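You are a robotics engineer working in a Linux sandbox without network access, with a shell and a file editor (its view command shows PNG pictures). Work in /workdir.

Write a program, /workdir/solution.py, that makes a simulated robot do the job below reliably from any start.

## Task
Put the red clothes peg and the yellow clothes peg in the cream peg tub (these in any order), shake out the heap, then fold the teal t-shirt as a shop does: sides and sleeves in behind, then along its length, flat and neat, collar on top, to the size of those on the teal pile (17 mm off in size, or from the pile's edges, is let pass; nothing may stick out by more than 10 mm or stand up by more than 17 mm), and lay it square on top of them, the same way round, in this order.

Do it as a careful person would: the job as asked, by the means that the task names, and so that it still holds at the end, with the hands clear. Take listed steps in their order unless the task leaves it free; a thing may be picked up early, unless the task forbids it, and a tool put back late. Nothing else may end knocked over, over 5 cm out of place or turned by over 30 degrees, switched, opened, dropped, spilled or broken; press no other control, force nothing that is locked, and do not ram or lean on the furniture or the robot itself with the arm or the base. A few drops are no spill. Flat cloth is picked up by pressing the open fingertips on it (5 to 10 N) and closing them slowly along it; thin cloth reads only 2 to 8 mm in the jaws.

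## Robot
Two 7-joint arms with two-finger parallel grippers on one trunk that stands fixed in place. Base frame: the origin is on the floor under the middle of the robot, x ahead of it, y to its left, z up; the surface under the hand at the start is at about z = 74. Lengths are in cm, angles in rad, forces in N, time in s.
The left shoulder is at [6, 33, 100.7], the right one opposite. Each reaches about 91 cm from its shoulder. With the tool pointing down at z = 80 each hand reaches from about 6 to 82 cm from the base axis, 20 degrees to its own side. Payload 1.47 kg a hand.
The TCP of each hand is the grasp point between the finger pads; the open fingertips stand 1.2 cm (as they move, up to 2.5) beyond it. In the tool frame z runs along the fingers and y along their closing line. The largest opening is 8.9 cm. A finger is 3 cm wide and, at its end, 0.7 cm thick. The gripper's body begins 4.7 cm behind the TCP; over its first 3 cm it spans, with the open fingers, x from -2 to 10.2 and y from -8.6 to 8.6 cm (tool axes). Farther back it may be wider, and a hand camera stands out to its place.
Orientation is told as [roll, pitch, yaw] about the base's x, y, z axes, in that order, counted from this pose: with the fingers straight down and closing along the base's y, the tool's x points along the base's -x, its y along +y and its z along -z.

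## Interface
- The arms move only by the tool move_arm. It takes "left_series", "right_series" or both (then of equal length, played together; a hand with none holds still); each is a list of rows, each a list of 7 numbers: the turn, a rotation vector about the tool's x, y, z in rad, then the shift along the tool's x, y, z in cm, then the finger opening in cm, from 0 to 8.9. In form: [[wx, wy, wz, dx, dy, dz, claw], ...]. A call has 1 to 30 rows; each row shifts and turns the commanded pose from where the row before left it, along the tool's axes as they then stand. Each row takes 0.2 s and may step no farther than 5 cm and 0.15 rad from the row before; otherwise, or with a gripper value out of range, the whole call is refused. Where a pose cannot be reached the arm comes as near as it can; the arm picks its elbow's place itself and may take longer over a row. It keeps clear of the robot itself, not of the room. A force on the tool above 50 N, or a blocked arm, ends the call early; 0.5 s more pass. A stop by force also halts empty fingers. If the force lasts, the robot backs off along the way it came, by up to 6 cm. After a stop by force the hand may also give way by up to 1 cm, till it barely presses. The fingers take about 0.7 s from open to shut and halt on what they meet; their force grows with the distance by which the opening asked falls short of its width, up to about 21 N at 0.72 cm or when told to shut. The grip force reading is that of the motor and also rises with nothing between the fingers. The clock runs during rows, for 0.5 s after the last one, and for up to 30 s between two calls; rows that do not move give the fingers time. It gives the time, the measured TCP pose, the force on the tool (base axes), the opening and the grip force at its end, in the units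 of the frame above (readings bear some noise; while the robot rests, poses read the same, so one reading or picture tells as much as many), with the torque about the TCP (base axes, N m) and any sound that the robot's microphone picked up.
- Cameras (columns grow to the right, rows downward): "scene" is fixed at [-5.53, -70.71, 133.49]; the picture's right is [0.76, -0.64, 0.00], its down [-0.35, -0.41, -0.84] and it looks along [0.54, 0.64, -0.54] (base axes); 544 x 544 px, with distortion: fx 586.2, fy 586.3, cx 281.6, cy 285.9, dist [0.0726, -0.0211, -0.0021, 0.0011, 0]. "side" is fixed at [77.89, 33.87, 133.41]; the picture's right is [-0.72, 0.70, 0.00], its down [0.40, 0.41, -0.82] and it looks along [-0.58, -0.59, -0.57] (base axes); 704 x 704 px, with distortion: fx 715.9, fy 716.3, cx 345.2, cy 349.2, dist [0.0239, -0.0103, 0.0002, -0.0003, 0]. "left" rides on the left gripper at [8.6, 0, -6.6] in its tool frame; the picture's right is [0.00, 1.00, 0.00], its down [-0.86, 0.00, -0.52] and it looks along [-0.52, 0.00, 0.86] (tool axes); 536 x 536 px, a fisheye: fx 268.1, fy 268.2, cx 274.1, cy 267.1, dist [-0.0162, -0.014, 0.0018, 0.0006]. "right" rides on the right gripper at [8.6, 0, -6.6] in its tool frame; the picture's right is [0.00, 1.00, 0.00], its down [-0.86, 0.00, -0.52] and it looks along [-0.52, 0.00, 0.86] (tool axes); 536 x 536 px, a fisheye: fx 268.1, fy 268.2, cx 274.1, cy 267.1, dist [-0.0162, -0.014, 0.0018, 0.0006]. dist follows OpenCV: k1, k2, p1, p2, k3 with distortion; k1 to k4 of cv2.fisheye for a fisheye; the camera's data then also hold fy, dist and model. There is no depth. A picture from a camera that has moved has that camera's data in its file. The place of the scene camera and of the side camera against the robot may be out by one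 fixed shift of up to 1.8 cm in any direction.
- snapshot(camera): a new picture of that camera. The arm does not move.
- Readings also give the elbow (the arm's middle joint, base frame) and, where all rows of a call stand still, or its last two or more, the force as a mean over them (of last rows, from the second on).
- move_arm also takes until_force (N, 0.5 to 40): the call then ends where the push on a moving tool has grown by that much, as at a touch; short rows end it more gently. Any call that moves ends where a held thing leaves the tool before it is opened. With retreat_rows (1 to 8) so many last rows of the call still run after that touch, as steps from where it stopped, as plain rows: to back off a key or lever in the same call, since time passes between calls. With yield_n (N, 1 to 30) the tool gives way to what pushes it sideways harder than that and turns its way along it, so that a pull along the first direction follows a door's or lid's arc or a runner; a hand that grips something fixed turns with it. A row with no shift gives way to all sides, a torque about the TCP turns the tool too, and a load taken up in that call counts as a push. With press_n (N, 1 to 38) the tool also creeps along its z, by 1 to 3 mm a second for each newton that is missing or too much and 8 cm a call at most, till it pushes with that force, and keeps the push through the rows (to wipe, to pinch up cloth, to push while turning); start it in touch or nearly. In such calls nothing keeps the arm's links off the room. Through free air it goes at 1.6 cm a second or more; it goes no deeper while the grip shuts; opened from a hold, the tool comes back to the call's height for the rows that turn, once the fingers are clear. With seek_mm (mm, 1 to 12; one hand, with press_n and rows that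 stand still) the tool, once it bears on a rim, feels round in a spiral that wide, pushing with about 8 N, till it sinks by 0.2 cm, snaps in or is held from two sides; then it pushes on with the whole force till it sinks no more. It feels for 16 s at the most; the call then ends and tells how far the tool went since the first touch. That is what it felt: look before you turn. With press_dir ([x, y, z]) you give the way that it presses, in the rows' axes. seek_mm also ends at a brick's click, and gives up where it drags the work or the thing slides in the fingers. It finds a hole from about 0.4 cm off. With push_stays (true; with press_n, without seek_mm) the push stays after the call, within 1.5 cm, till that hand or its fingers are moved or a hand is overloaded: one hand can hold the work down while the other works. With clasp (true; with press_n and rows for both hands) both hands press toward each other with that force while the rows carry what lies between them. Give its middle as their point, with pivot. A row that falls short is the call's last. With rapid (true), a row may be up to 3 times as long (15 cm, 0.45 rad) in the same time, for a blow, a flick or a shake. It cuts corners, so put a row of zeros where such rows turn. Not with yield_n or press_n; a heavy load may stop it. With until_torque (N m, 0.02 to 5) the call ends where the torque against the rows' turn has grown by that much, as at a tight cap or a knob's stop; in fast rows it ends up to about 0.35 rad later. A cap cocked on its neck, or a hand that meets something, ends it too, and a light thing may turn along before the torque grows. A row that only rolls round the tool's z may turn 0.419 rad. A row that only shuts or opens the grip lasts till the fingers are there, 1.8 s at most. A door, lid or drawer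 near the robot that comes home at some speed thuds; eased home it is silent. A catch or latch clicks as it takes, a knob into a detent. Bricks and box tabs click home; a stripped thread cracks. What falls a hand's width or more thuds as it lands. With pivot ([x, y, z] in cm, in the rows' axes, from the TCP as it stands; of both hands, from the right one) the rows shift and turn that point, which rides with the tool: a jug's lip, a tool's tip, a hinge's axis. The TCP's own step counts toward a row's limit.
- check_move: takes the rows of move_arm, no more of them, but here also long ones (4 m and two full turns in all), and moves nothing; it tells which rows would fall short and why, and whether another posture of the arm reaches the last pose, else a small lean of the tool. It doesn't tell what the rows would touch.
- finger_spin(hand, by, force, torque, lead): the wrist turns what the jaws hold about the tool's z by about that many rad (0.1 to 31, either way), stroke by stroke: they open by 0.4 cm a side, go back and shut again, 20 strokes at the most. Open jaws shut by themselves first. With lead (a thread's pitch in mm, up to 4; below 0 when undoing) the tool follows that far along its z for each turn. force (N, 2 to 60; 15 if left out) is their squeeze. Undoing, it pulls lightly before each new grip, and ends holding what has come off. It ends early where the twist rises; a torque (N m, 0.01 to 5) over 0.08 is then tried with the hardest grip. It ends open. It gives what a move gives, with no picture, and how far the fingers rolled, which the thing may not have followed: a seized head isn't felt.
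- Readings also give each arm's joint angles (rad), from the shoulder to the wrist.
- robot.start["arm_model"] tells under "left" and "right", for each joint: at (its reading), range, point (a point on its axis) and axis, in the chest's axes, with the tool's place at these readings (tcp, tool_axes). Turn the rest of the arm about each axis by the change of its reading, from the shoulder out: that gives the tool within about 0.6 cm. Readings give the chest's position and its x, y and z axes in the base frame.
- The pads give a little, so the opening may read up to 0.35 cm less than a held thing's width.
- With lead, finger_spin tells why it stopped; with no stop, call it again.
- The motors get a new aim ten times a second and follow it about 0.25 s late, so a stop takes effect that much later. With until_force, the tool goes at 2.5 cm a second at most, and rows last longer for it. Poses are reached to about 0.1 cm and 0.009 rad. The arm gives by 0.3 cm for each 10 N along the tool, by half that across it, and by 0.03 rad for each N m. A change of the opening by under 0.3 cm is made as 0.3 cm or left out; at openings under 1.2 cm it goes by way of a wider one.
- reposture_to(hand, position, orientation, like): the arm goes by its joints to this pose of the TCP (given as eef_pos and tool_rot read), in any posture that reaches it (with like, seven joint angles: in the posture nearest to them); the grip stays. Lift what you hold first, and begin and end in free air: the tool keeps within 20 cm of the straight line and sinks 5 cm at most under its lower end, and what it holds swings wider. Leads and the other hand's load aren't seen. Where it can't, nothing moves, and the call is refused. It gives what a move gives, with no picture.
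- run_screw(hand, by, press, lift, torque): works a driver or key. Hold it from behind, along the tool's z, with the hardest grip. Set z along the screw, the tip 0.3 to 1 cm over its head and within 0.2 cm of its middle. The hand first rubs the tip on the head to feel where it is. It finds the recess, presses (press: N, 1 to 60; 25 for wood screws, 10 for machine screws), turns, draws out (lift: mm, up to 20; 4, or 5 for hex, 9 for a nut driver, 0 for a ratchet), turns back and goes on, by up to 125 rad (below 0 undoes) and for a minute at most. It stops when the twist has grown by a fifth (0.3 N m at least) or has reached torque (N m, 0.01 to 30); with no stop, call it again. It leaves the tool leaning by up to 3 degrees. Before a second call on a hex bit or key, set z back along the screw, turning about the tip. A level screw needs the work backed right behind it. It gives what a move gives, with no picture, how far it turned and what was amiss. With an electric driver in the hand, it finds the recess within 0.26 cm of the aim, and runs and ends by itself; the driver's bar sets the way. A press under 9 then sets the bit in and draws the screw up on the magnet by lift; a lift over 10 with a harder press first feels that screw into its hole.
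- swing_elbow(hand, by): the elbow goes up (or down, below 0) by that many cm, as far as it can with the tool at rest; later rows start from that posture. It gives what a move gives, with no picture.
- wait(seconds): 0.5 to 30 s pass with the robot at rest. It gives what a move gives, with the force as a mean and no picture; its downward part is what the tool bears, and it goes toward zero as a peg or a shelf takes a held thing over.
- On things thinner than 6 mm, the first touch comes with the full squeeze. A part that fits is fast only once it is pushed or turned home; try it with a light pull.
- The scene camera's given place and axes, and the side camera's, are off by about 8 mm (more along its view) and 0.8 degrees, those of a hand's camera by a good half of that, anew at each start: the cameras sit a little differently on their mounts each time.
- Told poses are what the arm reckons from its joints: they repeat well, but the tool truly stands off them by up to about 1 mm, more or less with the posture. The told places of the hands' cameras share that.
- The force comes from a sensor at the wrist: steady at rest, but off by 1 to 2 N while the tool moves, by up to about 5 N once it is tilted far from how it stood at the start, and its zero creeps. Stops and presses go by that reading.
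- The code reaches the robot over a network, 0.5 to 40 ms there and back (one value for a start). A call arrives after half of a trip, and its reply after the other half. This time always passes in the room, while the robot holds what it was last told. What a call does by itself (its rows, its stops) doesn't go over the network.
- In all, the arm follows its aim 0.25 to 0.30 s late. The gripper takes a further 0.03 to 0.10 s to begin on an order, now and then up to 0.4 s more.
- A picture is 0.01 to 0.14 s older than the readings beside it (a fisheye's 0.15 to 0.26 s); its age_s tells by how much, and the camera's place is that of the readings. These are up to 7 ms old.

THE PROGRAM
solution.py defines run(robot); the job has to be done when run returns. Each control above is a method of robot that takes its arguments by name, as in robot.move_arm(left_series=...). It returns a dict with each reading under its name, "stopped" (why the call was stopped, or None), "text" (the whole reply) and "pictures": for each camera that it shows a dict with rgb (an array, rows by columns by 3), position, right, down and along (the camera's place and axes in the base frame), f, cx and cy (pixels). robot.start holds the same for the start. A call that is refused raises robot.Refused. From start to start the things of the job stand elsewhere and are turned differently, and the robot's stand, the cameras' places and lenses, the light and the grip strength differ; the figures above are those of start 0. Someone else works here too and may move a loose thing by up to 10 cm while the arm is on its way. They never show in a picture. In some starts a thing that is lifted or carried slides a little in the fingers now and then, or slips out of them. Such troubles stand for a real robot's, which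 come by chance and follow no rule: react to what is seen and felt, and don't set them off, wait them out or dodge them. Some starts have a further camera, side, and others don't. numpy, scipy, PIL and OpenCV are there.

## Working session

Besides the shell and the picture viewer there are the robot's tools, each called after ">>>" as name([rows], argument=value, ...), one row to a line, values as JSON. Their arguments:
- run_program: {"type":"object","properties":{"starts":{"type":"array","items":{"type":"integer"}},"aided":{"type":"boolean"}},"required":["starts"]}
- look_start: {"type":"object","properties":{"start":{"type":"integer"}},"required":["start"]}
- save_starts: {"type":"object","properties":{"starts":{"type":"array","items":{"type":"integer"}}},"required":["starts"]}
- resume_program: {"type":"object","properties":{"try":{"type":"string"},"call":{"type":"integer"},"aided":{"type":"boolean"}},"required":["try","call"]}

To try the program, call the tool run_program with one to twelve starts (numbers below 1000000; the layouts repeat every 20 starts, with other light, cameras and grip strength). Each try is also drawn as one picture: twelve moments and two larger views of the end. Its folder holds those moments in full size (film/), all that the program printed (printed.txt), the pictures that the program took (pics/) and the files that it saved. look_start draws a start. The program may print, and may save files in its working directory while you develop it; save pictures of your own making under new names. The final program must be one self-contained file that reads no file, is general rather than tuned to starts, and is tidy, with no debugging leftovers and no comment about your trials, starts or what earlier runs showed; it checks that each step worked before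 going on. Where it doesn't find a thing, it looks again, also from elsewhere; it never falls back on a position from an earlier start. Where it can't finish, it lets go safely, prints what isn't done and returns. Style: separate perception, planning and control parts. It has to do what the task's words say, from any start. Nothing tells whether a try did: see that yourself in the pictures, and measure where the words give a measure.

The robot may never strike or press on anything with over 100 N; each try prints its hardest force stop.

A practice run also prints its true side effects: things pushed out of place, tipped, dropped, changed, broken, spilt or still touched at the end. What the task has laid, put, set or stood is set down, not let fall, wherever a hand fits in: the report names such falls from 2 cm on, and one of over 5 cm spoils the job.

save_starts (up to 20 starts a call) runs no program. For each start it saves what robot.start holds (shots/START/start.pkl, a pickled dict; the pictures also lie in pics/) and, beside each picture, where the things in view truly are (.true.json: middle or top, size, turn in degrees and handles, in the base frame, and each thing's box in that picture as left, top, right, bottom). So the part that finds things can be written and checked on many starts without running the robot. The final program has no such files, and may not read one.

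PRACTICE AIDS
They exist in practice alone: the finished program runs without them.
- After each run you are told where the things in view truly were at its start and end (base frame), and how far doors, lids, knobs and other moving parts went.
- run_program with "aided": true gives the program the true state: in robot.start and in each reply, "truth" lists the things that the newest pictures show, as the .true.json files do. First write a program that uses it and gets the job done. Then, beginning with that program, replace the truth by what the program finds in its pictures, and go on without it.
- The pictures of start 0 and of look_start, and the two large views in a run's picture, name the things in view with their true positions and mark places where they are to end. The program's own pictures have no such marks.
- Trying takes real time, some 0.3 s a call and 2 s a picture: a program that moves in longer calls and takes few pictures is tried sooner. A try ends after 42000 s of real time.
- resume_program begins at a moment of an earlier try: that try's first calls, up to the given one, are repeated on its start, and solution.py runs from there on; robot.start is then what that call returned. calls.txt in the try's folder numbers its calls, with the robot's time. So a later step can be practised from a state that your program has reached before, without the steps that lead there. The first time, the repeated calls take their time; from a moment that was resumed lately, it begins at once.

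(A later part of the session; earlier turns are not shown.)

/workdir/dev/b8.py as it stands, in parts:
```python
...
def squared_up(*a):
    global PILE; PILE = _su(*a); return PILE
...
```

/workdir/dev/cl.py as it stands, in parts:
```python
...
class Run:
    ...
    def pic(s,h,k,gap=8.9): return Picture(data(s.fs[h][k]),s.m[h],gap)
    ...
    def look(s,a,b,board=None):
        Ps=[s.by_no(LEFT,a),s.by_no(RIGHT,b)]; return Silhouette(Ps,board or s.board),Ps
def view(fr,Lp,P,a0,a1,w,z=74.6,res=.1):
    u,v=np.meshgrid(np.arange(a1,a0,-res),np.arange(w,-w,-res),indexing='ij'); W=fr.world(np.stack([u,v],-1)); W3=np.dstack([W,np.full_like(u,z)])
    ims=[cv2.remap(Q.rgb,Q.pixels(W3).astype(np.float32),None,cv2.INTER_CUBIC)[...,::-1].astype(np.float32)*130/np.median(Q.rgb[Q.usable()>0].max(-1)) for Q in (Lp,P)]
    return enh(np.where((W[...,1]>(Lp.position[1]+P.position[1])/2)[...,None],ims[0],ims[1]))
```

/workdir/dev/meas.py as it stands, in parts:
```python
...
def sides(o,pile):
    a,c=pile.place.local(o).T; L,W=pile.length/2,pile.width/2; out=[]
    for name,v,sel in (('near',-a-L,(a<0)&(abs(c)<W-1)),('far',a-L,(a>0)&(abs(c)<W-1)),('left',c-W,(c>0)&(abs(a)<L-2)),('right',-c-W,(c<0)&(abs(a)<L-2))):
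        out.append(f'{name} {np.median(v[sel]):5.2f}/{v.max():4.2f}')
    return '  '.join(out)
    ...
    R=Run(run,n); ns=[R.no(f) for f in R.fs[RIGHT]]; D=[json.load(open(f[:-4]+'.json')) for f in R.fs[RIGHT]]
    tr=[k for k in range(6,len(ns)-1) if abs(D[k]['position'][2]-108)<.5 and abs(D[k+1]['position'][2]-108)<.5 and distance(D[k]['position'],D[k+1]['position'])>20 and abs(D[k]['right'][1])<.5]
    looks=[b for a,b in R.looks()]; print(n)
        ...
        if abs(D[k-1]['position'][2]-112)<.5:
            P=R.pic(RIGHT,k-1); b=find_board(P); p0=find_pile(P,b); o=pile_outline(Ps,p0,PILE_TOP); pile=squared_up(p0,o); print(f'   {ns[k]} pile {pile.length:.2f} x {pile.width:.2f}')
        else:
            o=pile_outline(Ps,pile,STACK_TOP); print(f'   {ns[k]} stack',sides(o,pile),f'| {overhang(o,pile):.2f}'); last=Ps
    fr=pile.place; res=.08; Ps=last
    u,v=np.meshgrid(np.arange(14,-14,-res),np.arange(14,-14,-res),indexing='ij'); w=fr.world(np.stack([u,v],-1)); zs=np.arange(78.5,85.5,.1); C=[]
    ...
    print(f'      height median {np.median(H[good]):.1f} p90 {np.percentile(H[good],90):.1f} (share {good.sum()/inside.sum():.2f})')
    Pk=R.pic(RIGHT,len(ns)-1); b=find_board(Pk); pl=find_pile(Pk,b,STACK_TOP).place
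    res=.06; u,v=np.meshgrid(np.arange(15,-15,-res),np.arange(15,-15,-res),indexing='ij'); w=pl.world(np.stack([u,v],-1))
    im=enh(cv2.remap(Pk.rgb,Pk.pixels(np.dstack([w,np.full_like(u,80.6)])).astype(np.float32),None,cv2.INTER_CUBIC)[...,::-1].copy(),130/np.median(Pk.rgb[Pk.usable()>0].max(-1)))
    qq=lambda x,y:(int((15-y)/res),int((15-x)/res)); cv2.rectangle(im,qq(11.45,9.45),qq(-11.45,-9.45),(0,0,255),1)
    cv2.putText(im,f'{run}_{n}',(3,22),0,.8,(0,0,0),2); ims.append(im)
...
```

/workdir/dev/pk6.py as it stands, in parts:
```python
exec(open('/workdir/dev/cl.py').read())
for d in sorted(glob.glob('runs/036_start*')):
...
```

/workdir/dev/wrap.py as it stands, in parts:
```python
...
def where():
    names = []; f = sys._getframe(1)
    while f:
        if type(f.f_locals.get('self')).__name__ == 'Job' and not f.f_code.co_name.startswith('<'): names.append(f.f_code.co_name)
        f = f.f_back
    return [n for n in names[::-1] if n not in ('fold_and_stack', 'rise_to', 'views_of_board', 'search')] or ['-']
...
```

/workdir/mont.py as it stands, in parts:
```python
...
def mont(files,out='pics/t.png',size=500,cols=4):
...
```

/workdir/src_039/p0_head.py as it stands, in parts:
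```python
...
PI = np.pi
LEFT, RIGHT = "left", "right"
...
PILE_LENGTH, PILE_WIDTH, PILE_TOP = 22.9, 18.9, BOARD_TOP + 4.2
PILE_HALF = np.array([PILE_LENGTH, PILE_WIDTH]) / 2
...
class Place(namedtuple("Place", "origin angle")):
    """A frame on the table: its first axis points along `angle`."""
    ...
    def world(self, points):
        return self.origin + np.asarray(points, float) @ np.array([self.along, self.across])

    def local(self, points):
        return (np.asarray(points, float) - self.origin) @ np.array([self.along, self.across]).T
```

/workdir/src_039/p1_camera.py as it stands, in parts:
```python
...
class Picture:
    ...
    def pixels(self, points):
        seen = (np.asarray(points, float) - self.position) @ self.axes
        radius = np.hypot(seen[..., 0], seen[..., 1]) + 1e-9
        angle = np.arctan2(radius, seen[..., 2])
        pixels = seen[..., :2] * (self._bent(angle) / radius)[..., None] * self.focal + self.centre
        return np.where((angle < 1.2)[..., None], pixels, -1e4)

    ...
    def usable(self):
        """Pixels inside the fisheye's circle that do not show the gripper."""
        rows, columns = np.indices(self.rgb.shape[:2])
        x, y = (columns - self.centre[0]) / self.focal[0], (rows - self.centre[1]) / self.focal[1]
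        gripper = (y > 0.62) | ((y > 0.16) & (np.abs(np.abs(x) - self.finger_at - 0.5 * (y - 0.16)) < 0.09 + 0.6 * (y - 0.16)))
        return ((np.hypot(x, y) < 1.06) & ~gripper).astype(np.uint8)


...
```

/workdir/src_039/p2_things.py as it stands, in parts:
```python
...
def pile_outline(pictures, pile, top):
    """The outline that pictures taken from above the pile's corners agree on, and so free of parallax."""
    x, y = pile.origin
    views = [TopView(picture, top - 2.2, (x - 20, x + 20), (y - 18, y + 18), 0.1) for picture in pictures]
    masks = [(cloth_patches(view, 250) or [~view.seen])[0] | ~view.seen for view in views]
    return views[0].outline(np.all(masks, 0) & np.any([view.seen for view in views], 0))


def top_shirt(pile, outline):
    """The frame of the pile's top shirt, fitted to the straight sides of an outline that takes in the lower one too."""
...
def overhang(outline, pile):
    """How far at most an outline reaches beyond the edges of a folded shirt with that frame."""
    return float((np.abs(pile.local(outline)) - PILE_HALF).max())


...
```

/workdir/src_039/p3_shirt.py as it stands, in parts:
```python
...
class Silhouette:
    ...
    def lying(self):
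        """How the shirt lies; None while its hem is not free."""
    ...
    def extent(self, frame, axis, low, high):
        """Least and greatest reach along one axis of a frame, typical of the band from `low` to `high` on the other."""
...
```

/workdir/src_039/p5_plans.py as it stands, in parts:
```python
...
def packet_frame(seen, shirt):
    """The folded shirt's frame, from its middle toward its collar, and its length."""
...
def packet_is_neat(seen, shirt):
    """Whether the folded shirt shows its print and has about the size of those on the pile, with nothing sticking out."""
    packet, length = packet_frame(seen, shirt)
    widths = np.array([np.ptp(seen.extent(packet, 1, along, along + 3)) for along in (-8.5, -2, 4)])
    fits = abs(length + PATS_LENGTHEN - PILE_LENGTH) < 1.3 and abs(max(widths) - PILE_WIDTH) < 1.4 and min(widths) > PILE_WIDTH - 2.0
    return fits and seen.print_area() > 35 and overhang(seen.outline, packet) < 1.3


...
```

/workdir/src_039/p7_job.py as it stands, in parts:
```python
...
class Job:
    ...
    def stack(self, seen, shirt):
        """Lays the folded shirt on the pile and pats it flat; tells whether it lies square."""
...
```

>>> run_program(starts=[220,221,222,223,224,225,227,229,232,235,237,239])

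```text
start 220: the program ran to its end; ended at 248 s after 145 calls; force stops 0; side effects: none; picture: runs/039_start220/film.png
truly, at the start (base frame, cm): red clothes peg middle [39.1, -31.4, 75.6], turned -86.0 degrees; peg tub top [50.6, -34.5, 75.2], turned -90.0 degrees; yellow clothes peg middle [39.1, -36.9, 75.6], turned -86.0 degrees; teal t-shirt middle [44.9, 0.3, 77.0], its own corners (two of the hem, then the upper outer ends) [[37.8, -0.5, 74.2], [43.3, 0.1, 74.1], [48.5, -9.9, 74.1], [38.9, 7.8, 74.1]], the middle of its top edge [53.5, -2.4, 74.4], 20% lying open; folded teal t-shirt middle [43.0, -52.6, 77.9], turned -89.0 degrees; folded teal t-shirt middle [44.1, -52.2, 75.8], turned -92.0 degrees; plywood shirt board middle [43.6, -45.9, 74.4], turned -90.0 degrees; cream peg tub middle [50.6, -34.5, 76.8], turned -90.0 degrees
truly, at the end (base frame, cm): red clothes peg middle [50.9, -33.2, 76.0], turned -94.0 degrees; peg tub top [50.4, -35.0, 75.2], turned -91.0 degrees; yellow clothes peg middle [50.5, -36.5, 76.0], turned -87.0 degrees; teal t-shirt middle [41.2, -52.9, 80.1], its own corners (two of the hem, then the upper outer ends) [[49.6, -50.7, 79.9], [50.3, -56.1, 80.0], [43.3, -56.3, 80.1], [42.6, -49.9, 79.5]], the middle of its top edge [52.6, -53.1, 79.1], 29% lying open; folded teal t-shirt middle [42.5, -52.9, 77.9], turned -90.0 degrees; folded teal t-shirt middle [43.5, -52.6, 75.8], turned -93.0 degrees; plywood shirt board middle [43.2, -46.3, 74.4], turned -91.0 degrees; cream peg tub middle [50.4, -35.0, 76.8], turned -91.0 degrees

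start 221: the program ran to its end; ended at 325 s after 170 calls; force stops 0; side effects: none; picture: runs/039_start221/film.png
truly, at the start (base frame, cm): red clothes peg middle [38.3, -33.5, 75.6], turned -95.0 degrees; peg tub top [49.2, -38.2, 75.2], turned -99.0 degrees; yellow clothes peg middle [35.2, -39.7, 75.6], turned -104.0 degrees; teal t-shirt middle [44.9, 0.3, 77.0], its own corners (two of the hem, then the upper outer ends) [[37.8, -0.5, 74.2], [43.3, 0.1, 74.1], [48.5, -9.9, 74.1], [38.9, 7.8, 74.1]], the middle of its top edge [53.5, -2.4, 74.4], 20% lying open; folded teal t-shirt middle [39.1, -55.0, 77.9], turned -97.0 degrees; folded teal t-shirt middle [40.1, -55.4, 75.8], turned -100.0 degrees; plywood shirt board middle [40.6, -48.5, 74.4], turned -99.0 degrees; cream peg tub middle [49.2, -38.2, 76.8], turned -99.0 degrees
truly, at the end (base frame, cm): red clothes peg middle [49.7, -36.9, 76.0], turned -99.0 degrees; peg tub top [49.3, -38.5, 75.2], turned -99.0 degrees; yellow clothes peg middle [49.0, -40.1, 76.0], turned -98.0 degrees; teal t-shirt middle [38.1, -54.8, 80.0], its own corners (two of the hem, then the upper outer ends) [[47.6, -52.5, 79.3], [44.5, -59.3, 79.9], [43.5, -57.8, 79.5], [41.4, -49.0, 79.9]], the middle of its top edge [49.8, -56.2, 79.1], 29% lying open; folded teal t-shirt middle [39.2, -55.4, 77.9], turned -97.0 degrees; folded teal t-shirt middle [40.2, -55.8, 75.8], turned -100.0 degrees; plywood shirt board middle [40.7, -48.8, 74.4], turned -99.0 degrees; cream peg tub middle [49.3, -38.5, 76.8], turned -99.0 degrees; pink washing tub middle [60.5, 33.7, 77.5], turned 17.0 degrees

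start 222: the program ran to its end; ended at 583 s after 305 calls; force stops 0; side effects: none; picture: runs/039_start222/film.png
truly, at the start (base frame, cm): red clothes peg middle [36.0, -35.6, 75.6], turned -85.0 degrees; peg tub top [47.5, -38.5, 75.2], turned -89.0 degrees; yellow clothes peg middle [36.1, -41.1, 75.6], turned -85.0 degrees; teal t-shirt middle [44.9, -4.7, 77.0], its own corners (two of the hem, then the upper outer ends) [[37.8, -5.5, 74.2], [43.3, -4.9, 74.1], [48.5, -14.9, 74.1], [38.9, 2.8, 74.1]], the middle of its top edge [53.5, -7.4, 74.4], 20% lying open; folded teal t-shirt middle [40.2, -56.8, 77.9], turned -88.0 degrees; folded teal t-shirt middle [41.2, -56.3, 75.8], turned -91.0 degrees; plywood shirt board middle [40.6, -50.1, 74.4], turned -89.0 degrees; cream peg tub middle [47.5, -38.5, 76.8], turned -89.0 degrees
truly, at the end (base frame, cm): red clothes peg middle [47.9, -37.3, 76.0], turned -89.0 degrees; peg tub top [47.6, -39.1, 75.2], turned -91.0 degrees; yellow clothes peg middle [47.9, -40.6, 76.0], turned -90.0 degrees; teal t-shirt middle [39.3, -56.8, 80.0], its own corners (two of the hem, then the upper outer ends) [[46.5, -53.7, 80.2], [48.9, -60.2, 79.5], [40.5, -62.2, 79.9], [44.0, -56.1, 79.5]], the middle of its top edge [50.9, -58.0, 79.1], 28% lying open; folded teal t-shirt middle [39.9, -57.2, 77.9], turned -89.0 degrees; folded teal t-shirt middle [40.9, -56.8, 75.8], turned -92.0 degrees; plywood shirt board middle [40.5, -50.5, 74.4], turned -91.0 degrees; cream peg tub middle [47.6, -39.1, 76.8], turned -91.0 degrees

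start 223: the program ran to its end; ended at 667 s after 326 calls; force stops 0; side effects: none; picture: runs/039_start223/film.png
truly, at the start (base frame, cm): red clothes peg middle [44.7, -38.7, 75.6], turned 154.0 degrees; peg tub top [55.5, -43.3, 75.2], turned -91.0 degrees; yellow clothes peg middle [44.0, -45.5, 75.6], turned -87.0 degrees; teal t-shirt middle [48.1, -7.3, 77.0], its own corners (two of the hem, then the upper outer ends) [[55.2, -6.5, 74.2], [49.7, -7.1, 74.1], [44.5, 2.9, 74.1], [54.1, -14.8, 74.1]], the middle of its top edge [39.5, -4.6, 74.4], 20% lying open; folded teal t-shirt middle [47.6, -61.3, 77.9], turned -90.0 degrees; plywood shirt board middle [48.3, -54.6, 74.4], turned -91.0 degrees; cream peg tub middle [55.5, -43.3, 76.8], turned -91.0 degrees; folded teal t-shirt middle [48.6, -61.0, 75.8], turned -93.0 degrees
truly, at the end (base frame, cm): red clothes peg middle [55.6, -41.6, 76.0], turned 91.0 degrees; peg tub top [55.5, -43.6, 75.2], turned -91.0 degrees; yellow clothes peg middle [55.7, -45.0, 76.0], turned -91.0 degrees; teal t-shirt middle [46.1, -61.8, 80.2], its own corners (two of the hem, then the upper outer ends) [[55.5, -56.9, 80.2], [53.3, -64.0, 80.1], [47.2, -65.2, 80.5], [49.7, -59.3, 80.2]], the middle of its top edge [57.7, -62.1, 79.1], 28% lying open; folded teal t-shirt middle [47.6, -61.6, 77.9], turned -90.0 degrees; folded teal t-shirt middle [48.6, -61.4, 75.8], turned -93.0 degrees; plywood shirt board middle [48.3, -55.0, 74.4], turned -91.0 degrees; cream peg tub middle [55.5, -43.6, 76.8], turned -91.0 degrees; pink washing tub middle [59.5, 29.6, 77.5], turned 13.0 degrees

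start 224: the program ran to its end; ended at 246 s after 144 calls; force stops 0; side effects: none; picture: runs/039_start224/film.png
truly, at the start (base frame, cm): red clothes peg middle [38.2, -33.7, 75.6], turned -88.0 degrees; peg tub top [49.6, -37.1, 75.2], turned -92.0 degrees; yellow clothes peg middle [38.0, -39.1, 75.6], turned -88.0 degrees; teal t-shirt middle [44.9, 0.3, 77.0], its own corners (two of the hem, then the upper outer ends) [[37.8, -0.5, 74.2], [43.3, 0.1, 74.1], [48.5, -9.9, 74.1], [38.9, 7.8, 74.1]], the middle of its top edge [53.5, -2.4, 74.4], 20% lying open; folded teal t-shirt middle [41.3, -55.0, 77.9], turned -91.0 degrees; folded teal t-shirt middle [42.3, -54.8, 75.8], turned -94.0 degrees; plywood shirt board middle [42.1, -48.3, 74.4], turned -92.0 degrees; cream peg tub middle [49.6, -37.1, 76.8], turned -92.0 degrees
truly, at the end (base frame, cm): red clothes peg middle [49.8, -35.5, 76.0], turned -91.0 degrees; peg tub top [49.7, -37.4, 75.2], turned -93.0 degrees; yellow clothes peg middle [49.6, -38.7, 76.0], turned -93.0 degrees; teal t-shirt middle [40.2, -55.1, 80.1], its own corners (two of the hem, then the upper outer ends) [[49.0, -52.0, 80.0], [48.6, -58.7, 79.8], [44.2, -59.1, 79.9], [40.5, -53.1, 80.0]], the middle of its top edge [51.5, -55.0, 79.1], 28% lying open; folded teal t-shirt middle [41.3, -55.2, 77.9], turned -91.0 degrees; folded teal t-shirt middle [42.3, -55.0, 75.8], turned -94.0 degrees; plywood shirt board middle [42.1, -48.5, 74.4], turned -93.0 degrees; cream peg tub middle [49.7, -37.4, 76.8], turned -93.0 degrees

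start 225: the program ran to its end; ended at 280 s after 157 calls; force stops 0; side effects: none; picture: runs/039_start225/film.png
truly, at the start (base frame, cm): red clothes peg middle [35.3, -33.8, 75.6], turned -80.0 degrees; peg tub top [47.1, -35.6, 75.2], turned -84.0 degrees; yellow clothes peg middle [35.9, -39.3, 75.6], turned -80.0 degrees; teal t-shirt middle [44.9, 0.3, 77.0], its own corners (two of the hem, then the upper outer ends) [[37.8, -0.5, 74.2], [43.3, 0.1, 74.1], [48.5, -9.9, 74.1], [38.9, 7.8, 74.1]], the middle of its top edge [53.5, -2.4, 74.4], 20% lying open; folded teal t-shirt middle [41.4, -54.4, 77.9], turned -83.0 degrees; folded teal t-shirt middle [42.6, -53.5, 75.8], turned -86.0 degrees; plywood shirt board middle [41.3, -47.8, 74.4], turned -84.0 degrees; cream peg tub middle [47.1, -35.6, 76.8], turned -84.0 degrees
truly, at the end (base frame, cm): red clothes peg middle [47.2, -33.2, 76.0], turned -81.0 degrees; peg tub top [47.2, -35.5, 75.2], turned -83.0 degrees; yellow clothes peg middle [47.8, -36.5, 76.0], turned -83.0 degrees; teal t-shirt middle [40.7, -54.4, 80.1], its own corners (two of the hem, then the upper outer ends) [[50.8, -49.5, 79.7], [50.4, -56.6, 79.9], [37.4, -64.7, 78.4], [41.0, -56.0, 79.5]], the middle of its top edge [51.5, -51.8, 79.2], 29% lying open; folded teal t-shirt middle [42.1, -54.4, 77.9], turned -81.0 degrees; folded teal t-shirt middle [43.3, -53.4, 75.8], turned -84.0 degrees; plywood shirt board middle [41.8, -47.8, 74.4], turned -82.0 degrees; cream peg tub middle [47.2, -35.5, 76.8], turned -83.0 degrees

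start 227: the program ran to its end; ended at 247 s after 144 calls; force stops 0; side effects: none; picture: runs/039_start227/film.png
truly, at the start (base frame, cm): red clothes peg middle [37.4, -33.7, 75.6], turned -83.0 degrees; peg tub top [49.0, -36.1, 75.2], turned -87.0 degrees; yellow clothes peg middle [37.7, -39.2, 75.6], turned -83.0 degrees; teal t-shirt middle [44.9, 0.3, 77.0], its own corners (two of the hem, then the upper outer ends) [[37.8, -0.5, 74.2], [43.3, 0.1, 74.1], [48.5, -9.9, 74.1], [38.9, 7.8, 74.1]], the middle of its top edge [53.5, -2.4, 74.4], 20% lying open; folded teal t-shirt middle [42.5, -54.7, 77.9], turned -86.0 degrees; folded teal t-shirt middle [43.7, -54.0, 75.8], turned -88.0 degrees; plywood shirt board middle [42.6, -48.0, 74.4], turned -87.0 degrees; cream peg tub middle [49.0, -36.1, 76.8], turned -87.0 degrees
truly, at the end (base frame, cm): red clothes peg middle [49.2, -34.6, 76.0], turned -87.0 degrees; peg tub top [49.2, -36.5, 75.2], turned -87.0 degrees; yellow clothes peg middle [49.4, -38.0, 76.0], turned -87.0 degrees; teal t-shirt middle [41.1, -55.0, 80.0], its own corners (two of the hem, then the upper outer ends) [[49.7, -52.1, 79.8], [48.9, -57.0, 79.5], [43.7, -61.0, 80.1], [43.7, -51.7, 79.8]], the middle of its top edge [53.1, -53.6, 79.1], 28% lying open; folded teal t-shirt middle [42.5, -55.0, 77.9], turned -86.0 degrees; folded teal t-shirt middle [43.7, -54.4, 75.8], turned -89.0 degrees; plywood shirt board middle [42.7, -48.3, 74.4], turned -87.0 degrees; cream peg tub middle [49.2, -36.5, 76.8], turned -87.0 degrees; pink washing tub middle [62.8, 34.2, 77.5], turned 9.0 degrees

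start 229: the program ran to its end; ended at 320 s after 177 calls; force stops 0; side effects: none; picture: runs/039_start229/film.png
truly, at the start (base frame, cm): red clothes peg middle [37.0, -30.7, 75.6], turned -85.0 degrees; peg tub top [48.5, -33.5, 75.2], turned -89.0 degrees; yellow clothes peg middle [37.1, -36.2, 75.6], turned -85.0 degrees; teal t-shirt middle [43.1, -2.2, 77.0], its own corners (two of the hem, then the upper outer ends) [[50.2, -1.5, 74.2], [44.7, -2.1, 74.1], [39.5, 7.9, 74.1], [49.1, -9.8, 74.1]], the middle of its top edge [34.5, 0.4, 74.4], 20% lying open; folded teal t-shirt middle [41.3, -51.8, 77.9], turned -88.0 degrees; folded teal t-shirt middle [42.3, -51.3, 75.8], turned -90.0 degrees; plywood shirt board middle [41.7, -45.1, 74.4], turned -89.0 degrees; cream peg tub middle [48.5, -33.5, 76.8], turned -89.0 degrees
truly, at the end (base frame, cm): red clothes peg middle [49.2, -31.8, 76.0], turned -90.0 degrees; peg tub top [48.6, -33.7, 75.2], turned -89.0 degrees; yellow clothes peg middle [48.8, -35.2, 76.0], turned -89.0 degrees; teal t-shirt middle [39.9, -51.8, 80.1], its own corners (two of the hem, then the upper outer ends) [[49.2, -48.3, 80.1], [47.9, -53.8, 79.9], [43.7, -56.7, 79.9], [37.8, -52.2, 80.3]], the middle of its top edge [51.6, -50.3, 79.1], 28% lying open; folded teal t-shirt middle [41.4, -52.0, 77.9], turned -88.0 degrees; folded teal t-shirt middle [42.4, -51.5, 75.8], turned -91.0 degrees; plywood shirt board middle [41.8, -45.3, 74.4], turned -89.0 degrees; cream peg tub middle [48.6, -33.7, 76.8], turned -89.0 degrees

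start 232: the program ran to its end; ended at 364 s after 186 calls; force stops 0; side effects: none; picture: runs/039_start232/film.png
truly, at the start (base frame, cm): red clothes peg middle [42.2, -37.5, 75.6], turned -86.0 degrees; peg tub top [53.7, -40.6, 75.2], turned -90.0 degrees; yellow clothes peg middle [39.8, -42.5, 75.6], turned -92.0 degrees; teal t-shirt middle [48.1, -7.3, 77.0], its own corners (two of the hem, then the upper outer ends) [[55.2, -6.5, 74.2], [49.7, -7.1, 74.1], [44.5, 2.9, 74.1], [54.1, -14.8, 74.1]], the middle of its top edge [39.5, -4.6, 74.4], 20% lying open; folded teal t-shirt middle [46.1, -58.7, 77.9], turned -89.0 degrees; cream peg tub middle [53.7, -40.6, 76.8], turned -90.0 degrees; plywood shirt board middle [46.7, -52.0, 74.4], turned -90.0 degrees; folded teal t-shirt middle [47.1, -58.3, 75.8], turned -91.0 degrees
truly, at the end (base frame, cm): red clothes peg middle [53.8, -39.5, 76.0], turned -92.0 degrees; peg tub top [53.7, -41.2, 75.2], turned -91.0 degrees; yellow clothes peg middle [53.7, -42.9, 76.0], turned -91.0 degrees; teal t-shirt middle [44.8, -59.1, 80.1], its own corners (two of the hem, then the upper outer ends) [[53.9, -56.0, 79.7], [51.9, -63.0, 79.9], [49.0, -62.1, 79.8], [42.8, -58.7, 80.2]], the middle of its top edge [56.6, -58.8, 79.1], 28% lying open; folded teal t-shirt middle [45.9, -59.3, 77.9], turned -90.0 degrees; folded teal t-shirt middle [46.9, -58.9, 75.8], turned -92.0 degrees; plywood shirt board middle [46.5, -52.6, 74.4], turned -91.0 degrees; cream peg tub middle [53.7, -41.2, 76.8], turned -91.0 degrees

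start 235: the program ran to its end; ended at 264 s after 154 calls; force stops 0; side effects: none; picture: runs/039_start235/film.png
truly, at the start (base frame, cm): red clothes peg middle [34.7, -35.4, 75.6], turned -76.0 degrees; peg tub top [46.6, -36.5, 75.2], turned -80.0 degrees; yellow clothes peg middle [35.7, -40.9, 75.6], turned -76.0 degrees; teal t-shirt middle [44.9, 0.3, 77.0], its own corners (two of the hem, then the upper outer ends) [[37.8, -0.5, 74.2], [43.3, 0.1, 74.1], [48.5, -9.9, 74.1], [38.9, 7.8, 74.1]], the middle of its top edge [53.5, -2.4, 74.4], 20% lying open; folded teal t-shirt middle [42.2, -55.6, 77.9], turned -79.0 degrees; folded teal t-shirt middle [43.3, -54.4, 75.8], turned -82.0 degrees; plywood shirt board middle [41.6, -49.0, 74.4], turned -80.0 degrees; cream peg tub middle [46.6, -36.5, 76.8], turned -80.0 degrees
truly, at the end (base frame, cm): red clothes peg middle [46.5, -35.0, 76.0], turned -79.0 degrees; peg tub top [46.7, -36.7, 75.2], turned -81.0 degrees; yellow clothes peg middle [47.2, -38.2, 76.0], turned -79.0 degrees; teal t-shirt middle [40.9, -56.1, 80.1], its own corners (two of the hem, then the upper outer ends) [[49.6, -51.0, 80.0], [48.7, -57.3, 79.8], [42.3, -60.4, 80.4], [41.3, -51.8, 79.6]], the middle of its top edge [52.1, -53.6, 79.1], 28% lying open; folded teal t-shirt middle [42.2, -55.9, 77.9], turned -79.0 degrees; folded teal t-shirt middle [43.2, -54.7, 75.8], turned -82.0 degrees; plywood shirt board middle [41.6, -49.2, 74.4], turned -81.0 degrees; cream peg tub middle [46.7, -36.7, 76.8], turned -81.0 degrees

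start 237: the program ran to its end; ended at 272 s after 157 calls; force stops 0; side effects: none; picture: runs/039_start237/film.png
truly, at the start (base frame, cm): red clothes peg middle [34.6, -39.5, 75.6], turned -82.0 degrees; peg tub top [46.3, -41.8, 75.2], turned -86.0 degrees; yellow clothes peg middle [34.9, -45.0, 75.6], turned -82.0 degrees; teal t-shirt middle [44.9, -4.7, 77.0], its own corners (two of the hem, then the upper outer ends) [[37.8, -5.5, 74.2], [43.3, -4.9, 74.1], [48.5, -14.9, 74.1], [38.9, 2.8, 74.1]], the middle of its top edge [53.5, -7.4, 74.4], 20% lying open; cream peg tub middle [46.3, -41.8, 76.8], turned -86.0 degrees; folded teal t-shirt middle [40.0, -60.4, 77.9], turned -85.0 degrees; plywood shirt board middle [40.0, -53.7, 74.4], turned -86.0 degrees; folded teal t-shirt middle [41.2, -59.6, 75.8], turned -88.0 degrees; pink washing tub middle [59.0, 32.3, 77.5], turned -3.0 degrees
truly, at the end (base frame, cm): red clothes peg middle [46.2, -40.9, 76.0], turned -89.0 degrees; peg tub top [46.1, -42.4, 75.2], turned -88.0 degrees; yellow clothes peg middle [46.2, -44.2, 76.0], turned -89.0 degrees; teal t-shirt middle [37.3, -60.5, 80.3], its own corners (two of the hem, then the upper outer ends) [[46.2, -57.3, 79.3], [43.3, -62.7, 80.0], [41.0, -62.8, 80.7], [38.1, -61.1, 81.2]], the middle of its top edge [48.6, -59.7, 79.1], 26% lying open; folded teal t-shirt middle [39.2, -60.8, 77.9], turned -87.0 degrees; folded teal t-shirt middle [40.3, -60.2, 75.8], turned -90.0 degrees; plywood shirt board middle [39.4, -54.1, 74.4], turned -88.0 degrees; cream peg tub middle [46.1, -42.4, 76.8], turned -88.0 degrees; pink washing tub middle [59.0, 32.3, 77.5], turned -3.0 degrees

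start 239: the program ran to its end; ended at 243 s after 144 calls; force stops 0; side effects: none; picture: runs/039_start239/film.png
truly, at the start (base frame, cm): red clothes peg middle [36.7, -34.2, 75.6], turned -83.0 degrees; peg tub top [48.3, -36.6, 75.2], turned -87.0 degrees; yellow clothes peg middle [36.9, -39.7, 75.6], turned -83.0 degrees; teal t-shirt middle [44.9, 0.3, 77.0], its own corners (two of the hem, then the upper outer ends) [[37.8, -0.5, 74.2], [43.3, 0.1, 74.1], [48.5, -9.9, 74.1], [38.9, 7.8, 74.1]], the middle of its top edge [53.5, -2.4, 74.4], 20% lying open; folded teal t-shirt middle [41.6, -55.1, 77.9], turned -86.0 degrees; folded teal t-shirt middle [42.8, -54.5, 75.8], turned -89.0 degrees; plywood shirt board middle [41.8, -48.4, 74.4], turned -87.0 degrees; cream peg tub middle [48.3, -36.6, 76.8], turned -87.0 degrees
truly, at the end (base frame, cm): red clothes peg middle [48.4, -35.2, 76.0], turned -86.0 degrees; peg tub top [48.4, -37.0, 75.2], turned -88.0 degrees; yellow clothes peg middle [48.9, -38.6, 76.0], turned -88.0 degrees; teal t-shirt middle [40.4, -54.9, 80.1], its own corners (two of the hem, then the upper outer ends) [[48.6, -51.7, 80.1], [47.7, -57.7, 79.8], [44.4, -58.7, 80.1], [41.7, -52.4, 80.3]], the middle of its top edge [52.0, -53.4, 79.1], 28% lying open; folded teal t-shirt middle [41.6, -55.5, 77.9], turned -87.0 degrees; folded teal t-shirt middle [42.7, -54.9, 75.8], turned -89.0 degrees; plywood shirt board middle [41.8, -48.8, 74.4], turned -88.0 degrees; cream peg tub middle [48.4, -37.0, 76.8], turned -88.0 degrees
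```

```bash
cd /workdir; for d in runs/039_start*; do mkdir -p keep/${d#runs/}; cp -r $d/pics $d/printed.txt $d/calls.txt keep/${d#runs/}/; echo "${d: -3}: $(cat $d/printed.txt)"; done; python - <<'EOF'
s=open('dev/meas.py').read()
s=s.replace("a,c=pile.place.local(o).T; L,W=pile.length/2,pile.width/2","a,c=pile.local(o).T; L,W=PILE_HALF")
s=s.replace("o=pile_outline(Ps,p0,PILE_TOP); pile=squared_up(p0,o); print(f'   {ns[k]} pile {pile.length:.2f} x {pile.width:.2f}')","o=pile_outline(Ps,p0.place,PILE_TOP); pile=top_shirt(p0,o)")
s=s.replace("fr=pile.place;","fr=pile;").replace(" and abs(D[k]['right'][1])<.5]"," and abs(D[k]['right'][1])<.5]")
a=s.index("    Pk=R.pic(RIGHT,len(ns)-1)"); b=s.index("    qq=lambda")
s=s[:a]+'''    res=.06; u,v=np.meshgrid(np.arange(15,-15,-res),np.arange(15,-15,-res),indexing='ij'); w=fr.world(np.stack([u,v],-1))
    I=[enh(cv2.remap(P.rgb,P.pixels(np.dstack([w,np.full_like(u,80.3)])).astype(np.float32),None,cv2.INTER_CUBIC)[...,::-1].copy(),130/np.median(P.rgb[P.usable()>0].max(-1))) for P in Ps]
    im=np.ascontiguousarray(np.where((u/11.45+v/9.45<0)[...,None],I[0],I[1]))
'''+s[b:]
open('dev/meas.py','w').write(s)
EOF
timeout 560 python dev/meas.py 039
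```

```text
220: 
221: 
222: 
223: 
224: 
225: 
227: 
229: 
232: 
235: 
237: 
239: 
220
   164 stack near  0.08/0.26  far -1.11/-0.19  left -0.22/0.01  right -0.05/0.39 | 0.39
      height median 81.4 p90 81.9 (share 0.68)
221
   192 stack near -0.31/-0.06  far -0.77/0.40  left -0.09/0.31  right -0.27/0.10 | 0.40
      height median 80.9 p90 81.2 (share 0.63)
222
   325 stack near -0.44/-0.35  far -0.65/0.23  left  0.25/1.02  right -0.63/-0.17 | 1.02
   332 stack near -0.45/-0.35  far -0.55/0.13  left  0.13/0.52  right -0.55/-0.17 | 0.52
   338 stack near -0.47/-0.35  far -0.55/0.13  left  0.04/0.25  right -0.55/-0.17 | 0.25
      height median 81.3 p90 81.8 (share 0.61)
223
   362 stack near  0.04/0.15  far -1.15/-0.06  left -0.35/-0.24  right -0.15/0.06 | 0.15
      height median 81.3 p90 81.7 (share 0.54)
224
   162 stack near -0.02/0.19  far -1.02/-0.04  left -0.14/0.25  right -0.15/0.19 | 0.25
      height median 81.2 p90 82.0 (share 0.63)
225
   164 stack near  0.06/0.25  far -1.25/0.12  left  0.23/0.47  right  0.96/1.61 | 1.61
   171 stack near -0.01/0.12  far -1.11/0.13  left  0.27/0.48  right  0.72/1.10 | 1.10
   178 stack near  0.03/0.21  far -1.12/0.11  left  0.20/0.47  right  0.47/0.87 | 0.87
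      height median 81.9 p90 82.4 (share 0.65)
227
   163 stack near -0.06/0.12  far -0.75/0.33  left -0.12/0.04  right -0.51/-0.15 | 0.33
      height median 81.3 p90 81.8 (share 0.66)
229
   200 stack near  0.11/0.33  far -1.02/0.28  left  0.08/0.32  right -0.46/0.06 | 0.33
      height median 81.9 p90 82.3 (share 0.66)
232
   204 stack near -0.20/-0.06  far -0.91/0.52  left -0.17/-0.04  right -0.25/0.81 | 0.81
   210 stack near -0.24/-0.06  far -0.90/0.52  left -0.09/-0.02  right -0.32/0.12 | 0.52
      height median 81.1 p90 81.6 (share 0.73)
235
   167 stack near  0.02/0.25  far -1.11/0.32  left -0.01/0.31  right  0.33/0.69 | 0.69
   174 stack near -0.05/0.24  far -1.12/0.24  left -0.02/0.31  right -0.22/0.22 | 0.31
      height median 81.6 p90 81.9 (share 0.69)
237
   168 stack near  0.29/0.42  far -1.74/-0.31  left -0.00/0.61  right -0.57/0.74 | 0.74
   177 stack near  0.34/0.51  far -1.60/-0.31  left -0.17/-0.00  right -0.59/-0.08 | 0.51
      height median 81.5 p90 82.3 (share 0.65)
239
   162 stack near -0.09/0.12  far -0.99/0.81  left -0.04/0.38  right -0.74/-0.61 | 0.81
      height median 81.4 p90 81.8 (share 0.64)
```

View /workdir/pics/t.png

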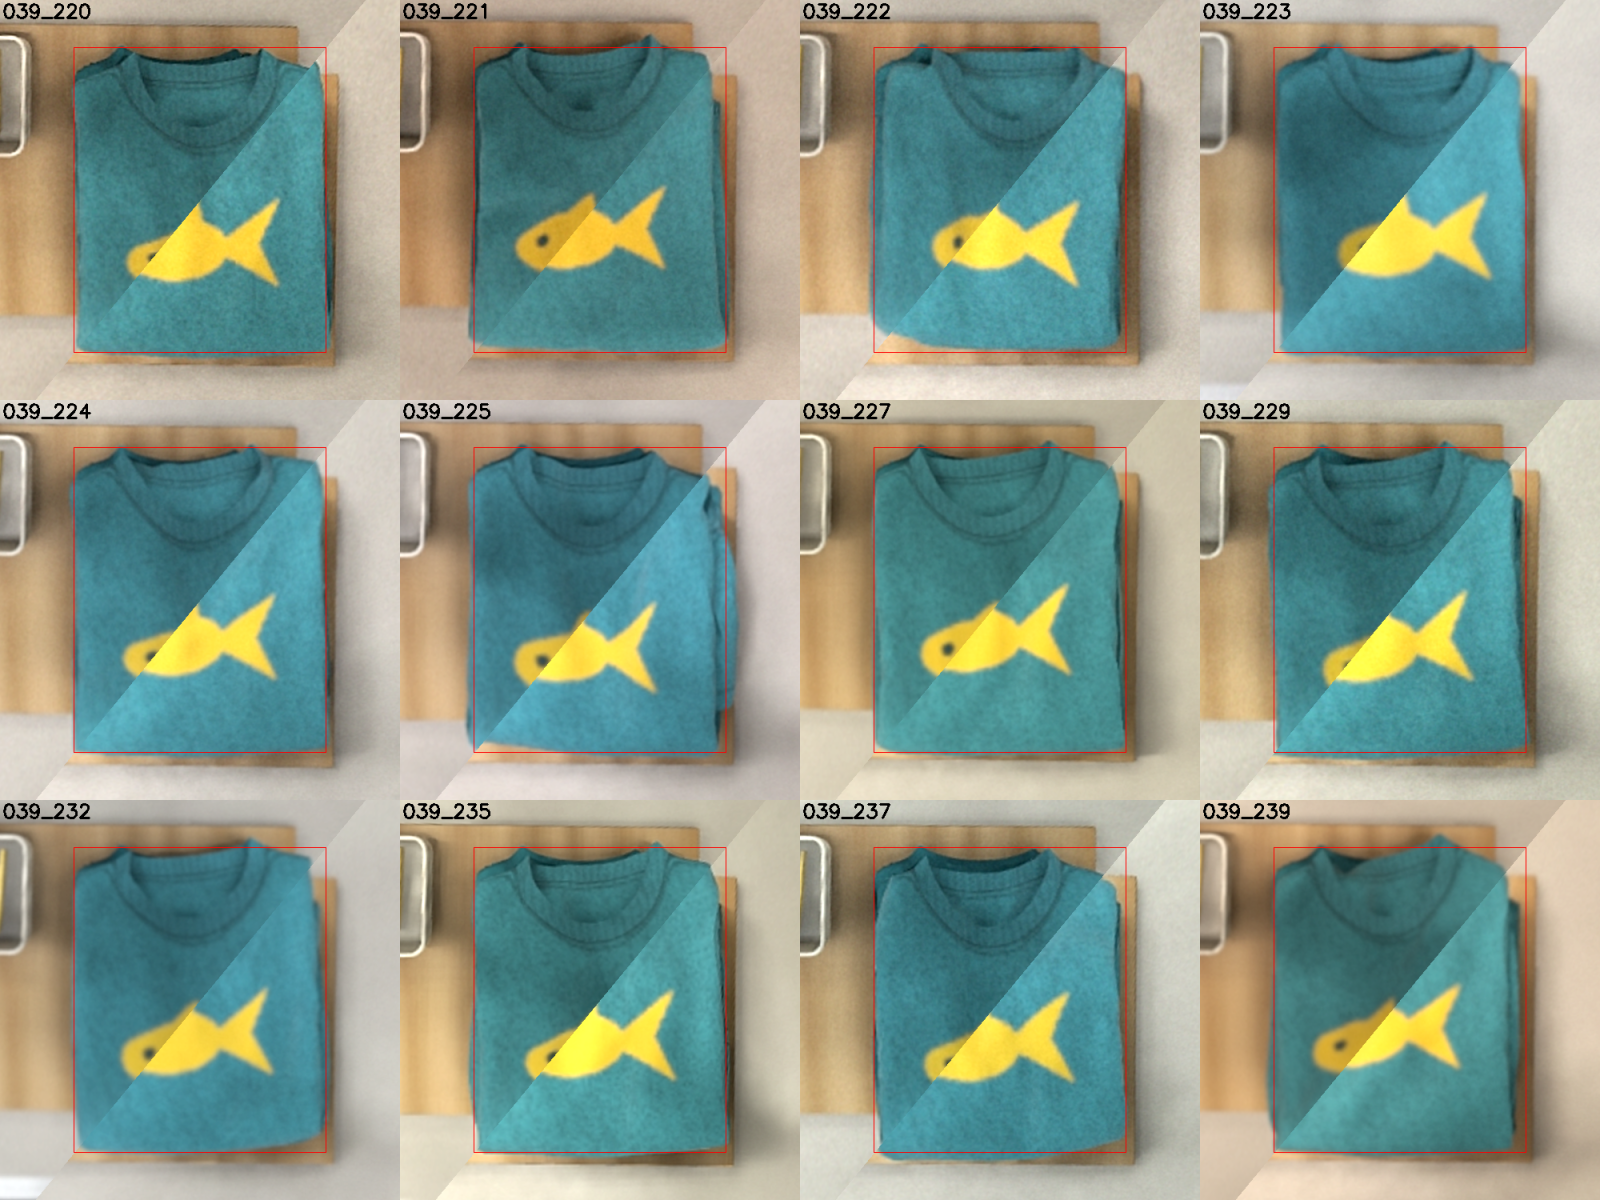

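```bash
cd /workdir && cat > dev/seq9.py <<'EOF'
"""seq9.py run start...: the last five looks of clean runs, and the trace pictures"""
exec(open('/workdir/dev/cl.py').read())
ims=[]
for a in sys.argv[1:]:
    run,n,*ks=a.split(':'); R=Run(run,n); ls=[R.no(f) for f in R.fs[LEFT][5:]]; rs=[R.no(f) for f in R.fs[RIGHT]]
    L=[(l,min(r for r in rs if r>l)) for l in ls]
    print(a,L)
    L=L[int(ks[0]):int(ks[0])+5] if ks else L[-5:]
    S0=R.look(*L[0])[0]; sh=S0.lying().place
    for k,(l,r) in enumerate(L):
        S,(Lp,P)=R.look(l,r)
        if k>=3:
            F,ln=packet_frame(S,sh); print('  ',l,f'len {ln:.1f} w {[round(float(np.ptp(S.extent(F,1,a,a+3))),1) for a in (-8.5,-2,4)]} over {overhang(S.outline,F):.2f}',packet_is_neat(S,sh))
        if k==4: continue
        im=np.ascontiguousarray(view(Place(sh.origin,sh.angle+PI),Lp,P,-46,4,25,res=.1) if k<3 else view(F,Lp,P,-15,15,15,z=75.2,res=.06)); cv2.putText(im,f'{n}:{l}',(5,20),0,.7,(0,0,255),2); ims.append(im)
mont(ims,size=470,cols=4)
EOF
timeout 500 python dev/seq9.py 039:225 039:237 039:239
```

```text
039:225 [(58, 59), (76, 77), (91, 92), (103, 104), (116, 117), (129, 130), (144, 145)]
   129 len 21.7 w [19.3, 19.6, 18.2] over 0.59 True
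   144 len 21.8 w [19.4, 19.7, 18.4] over 0.65 True
039:237 [(58, 59), (75, 76), (88, 89), (101, 102), (113, 114), (126, 127), (142, 143)]
   126 len 21.6 w [18.5, 18.8, 18.7] over 0.12 True
   142 len 21.6 w [18.3, 18.5, 18.5] over -0.09 True
039:239 [(58, 59), (76, 77), (89, 90), (102, 103), (114, 115), (127, 128), (143, 144)]
   127 len 22.0 w [18.0, 18.5, 18.5] over 0.68 True
   143 len 22.1 w [17.8, 18.4, 18.5] over 0.63 True
```

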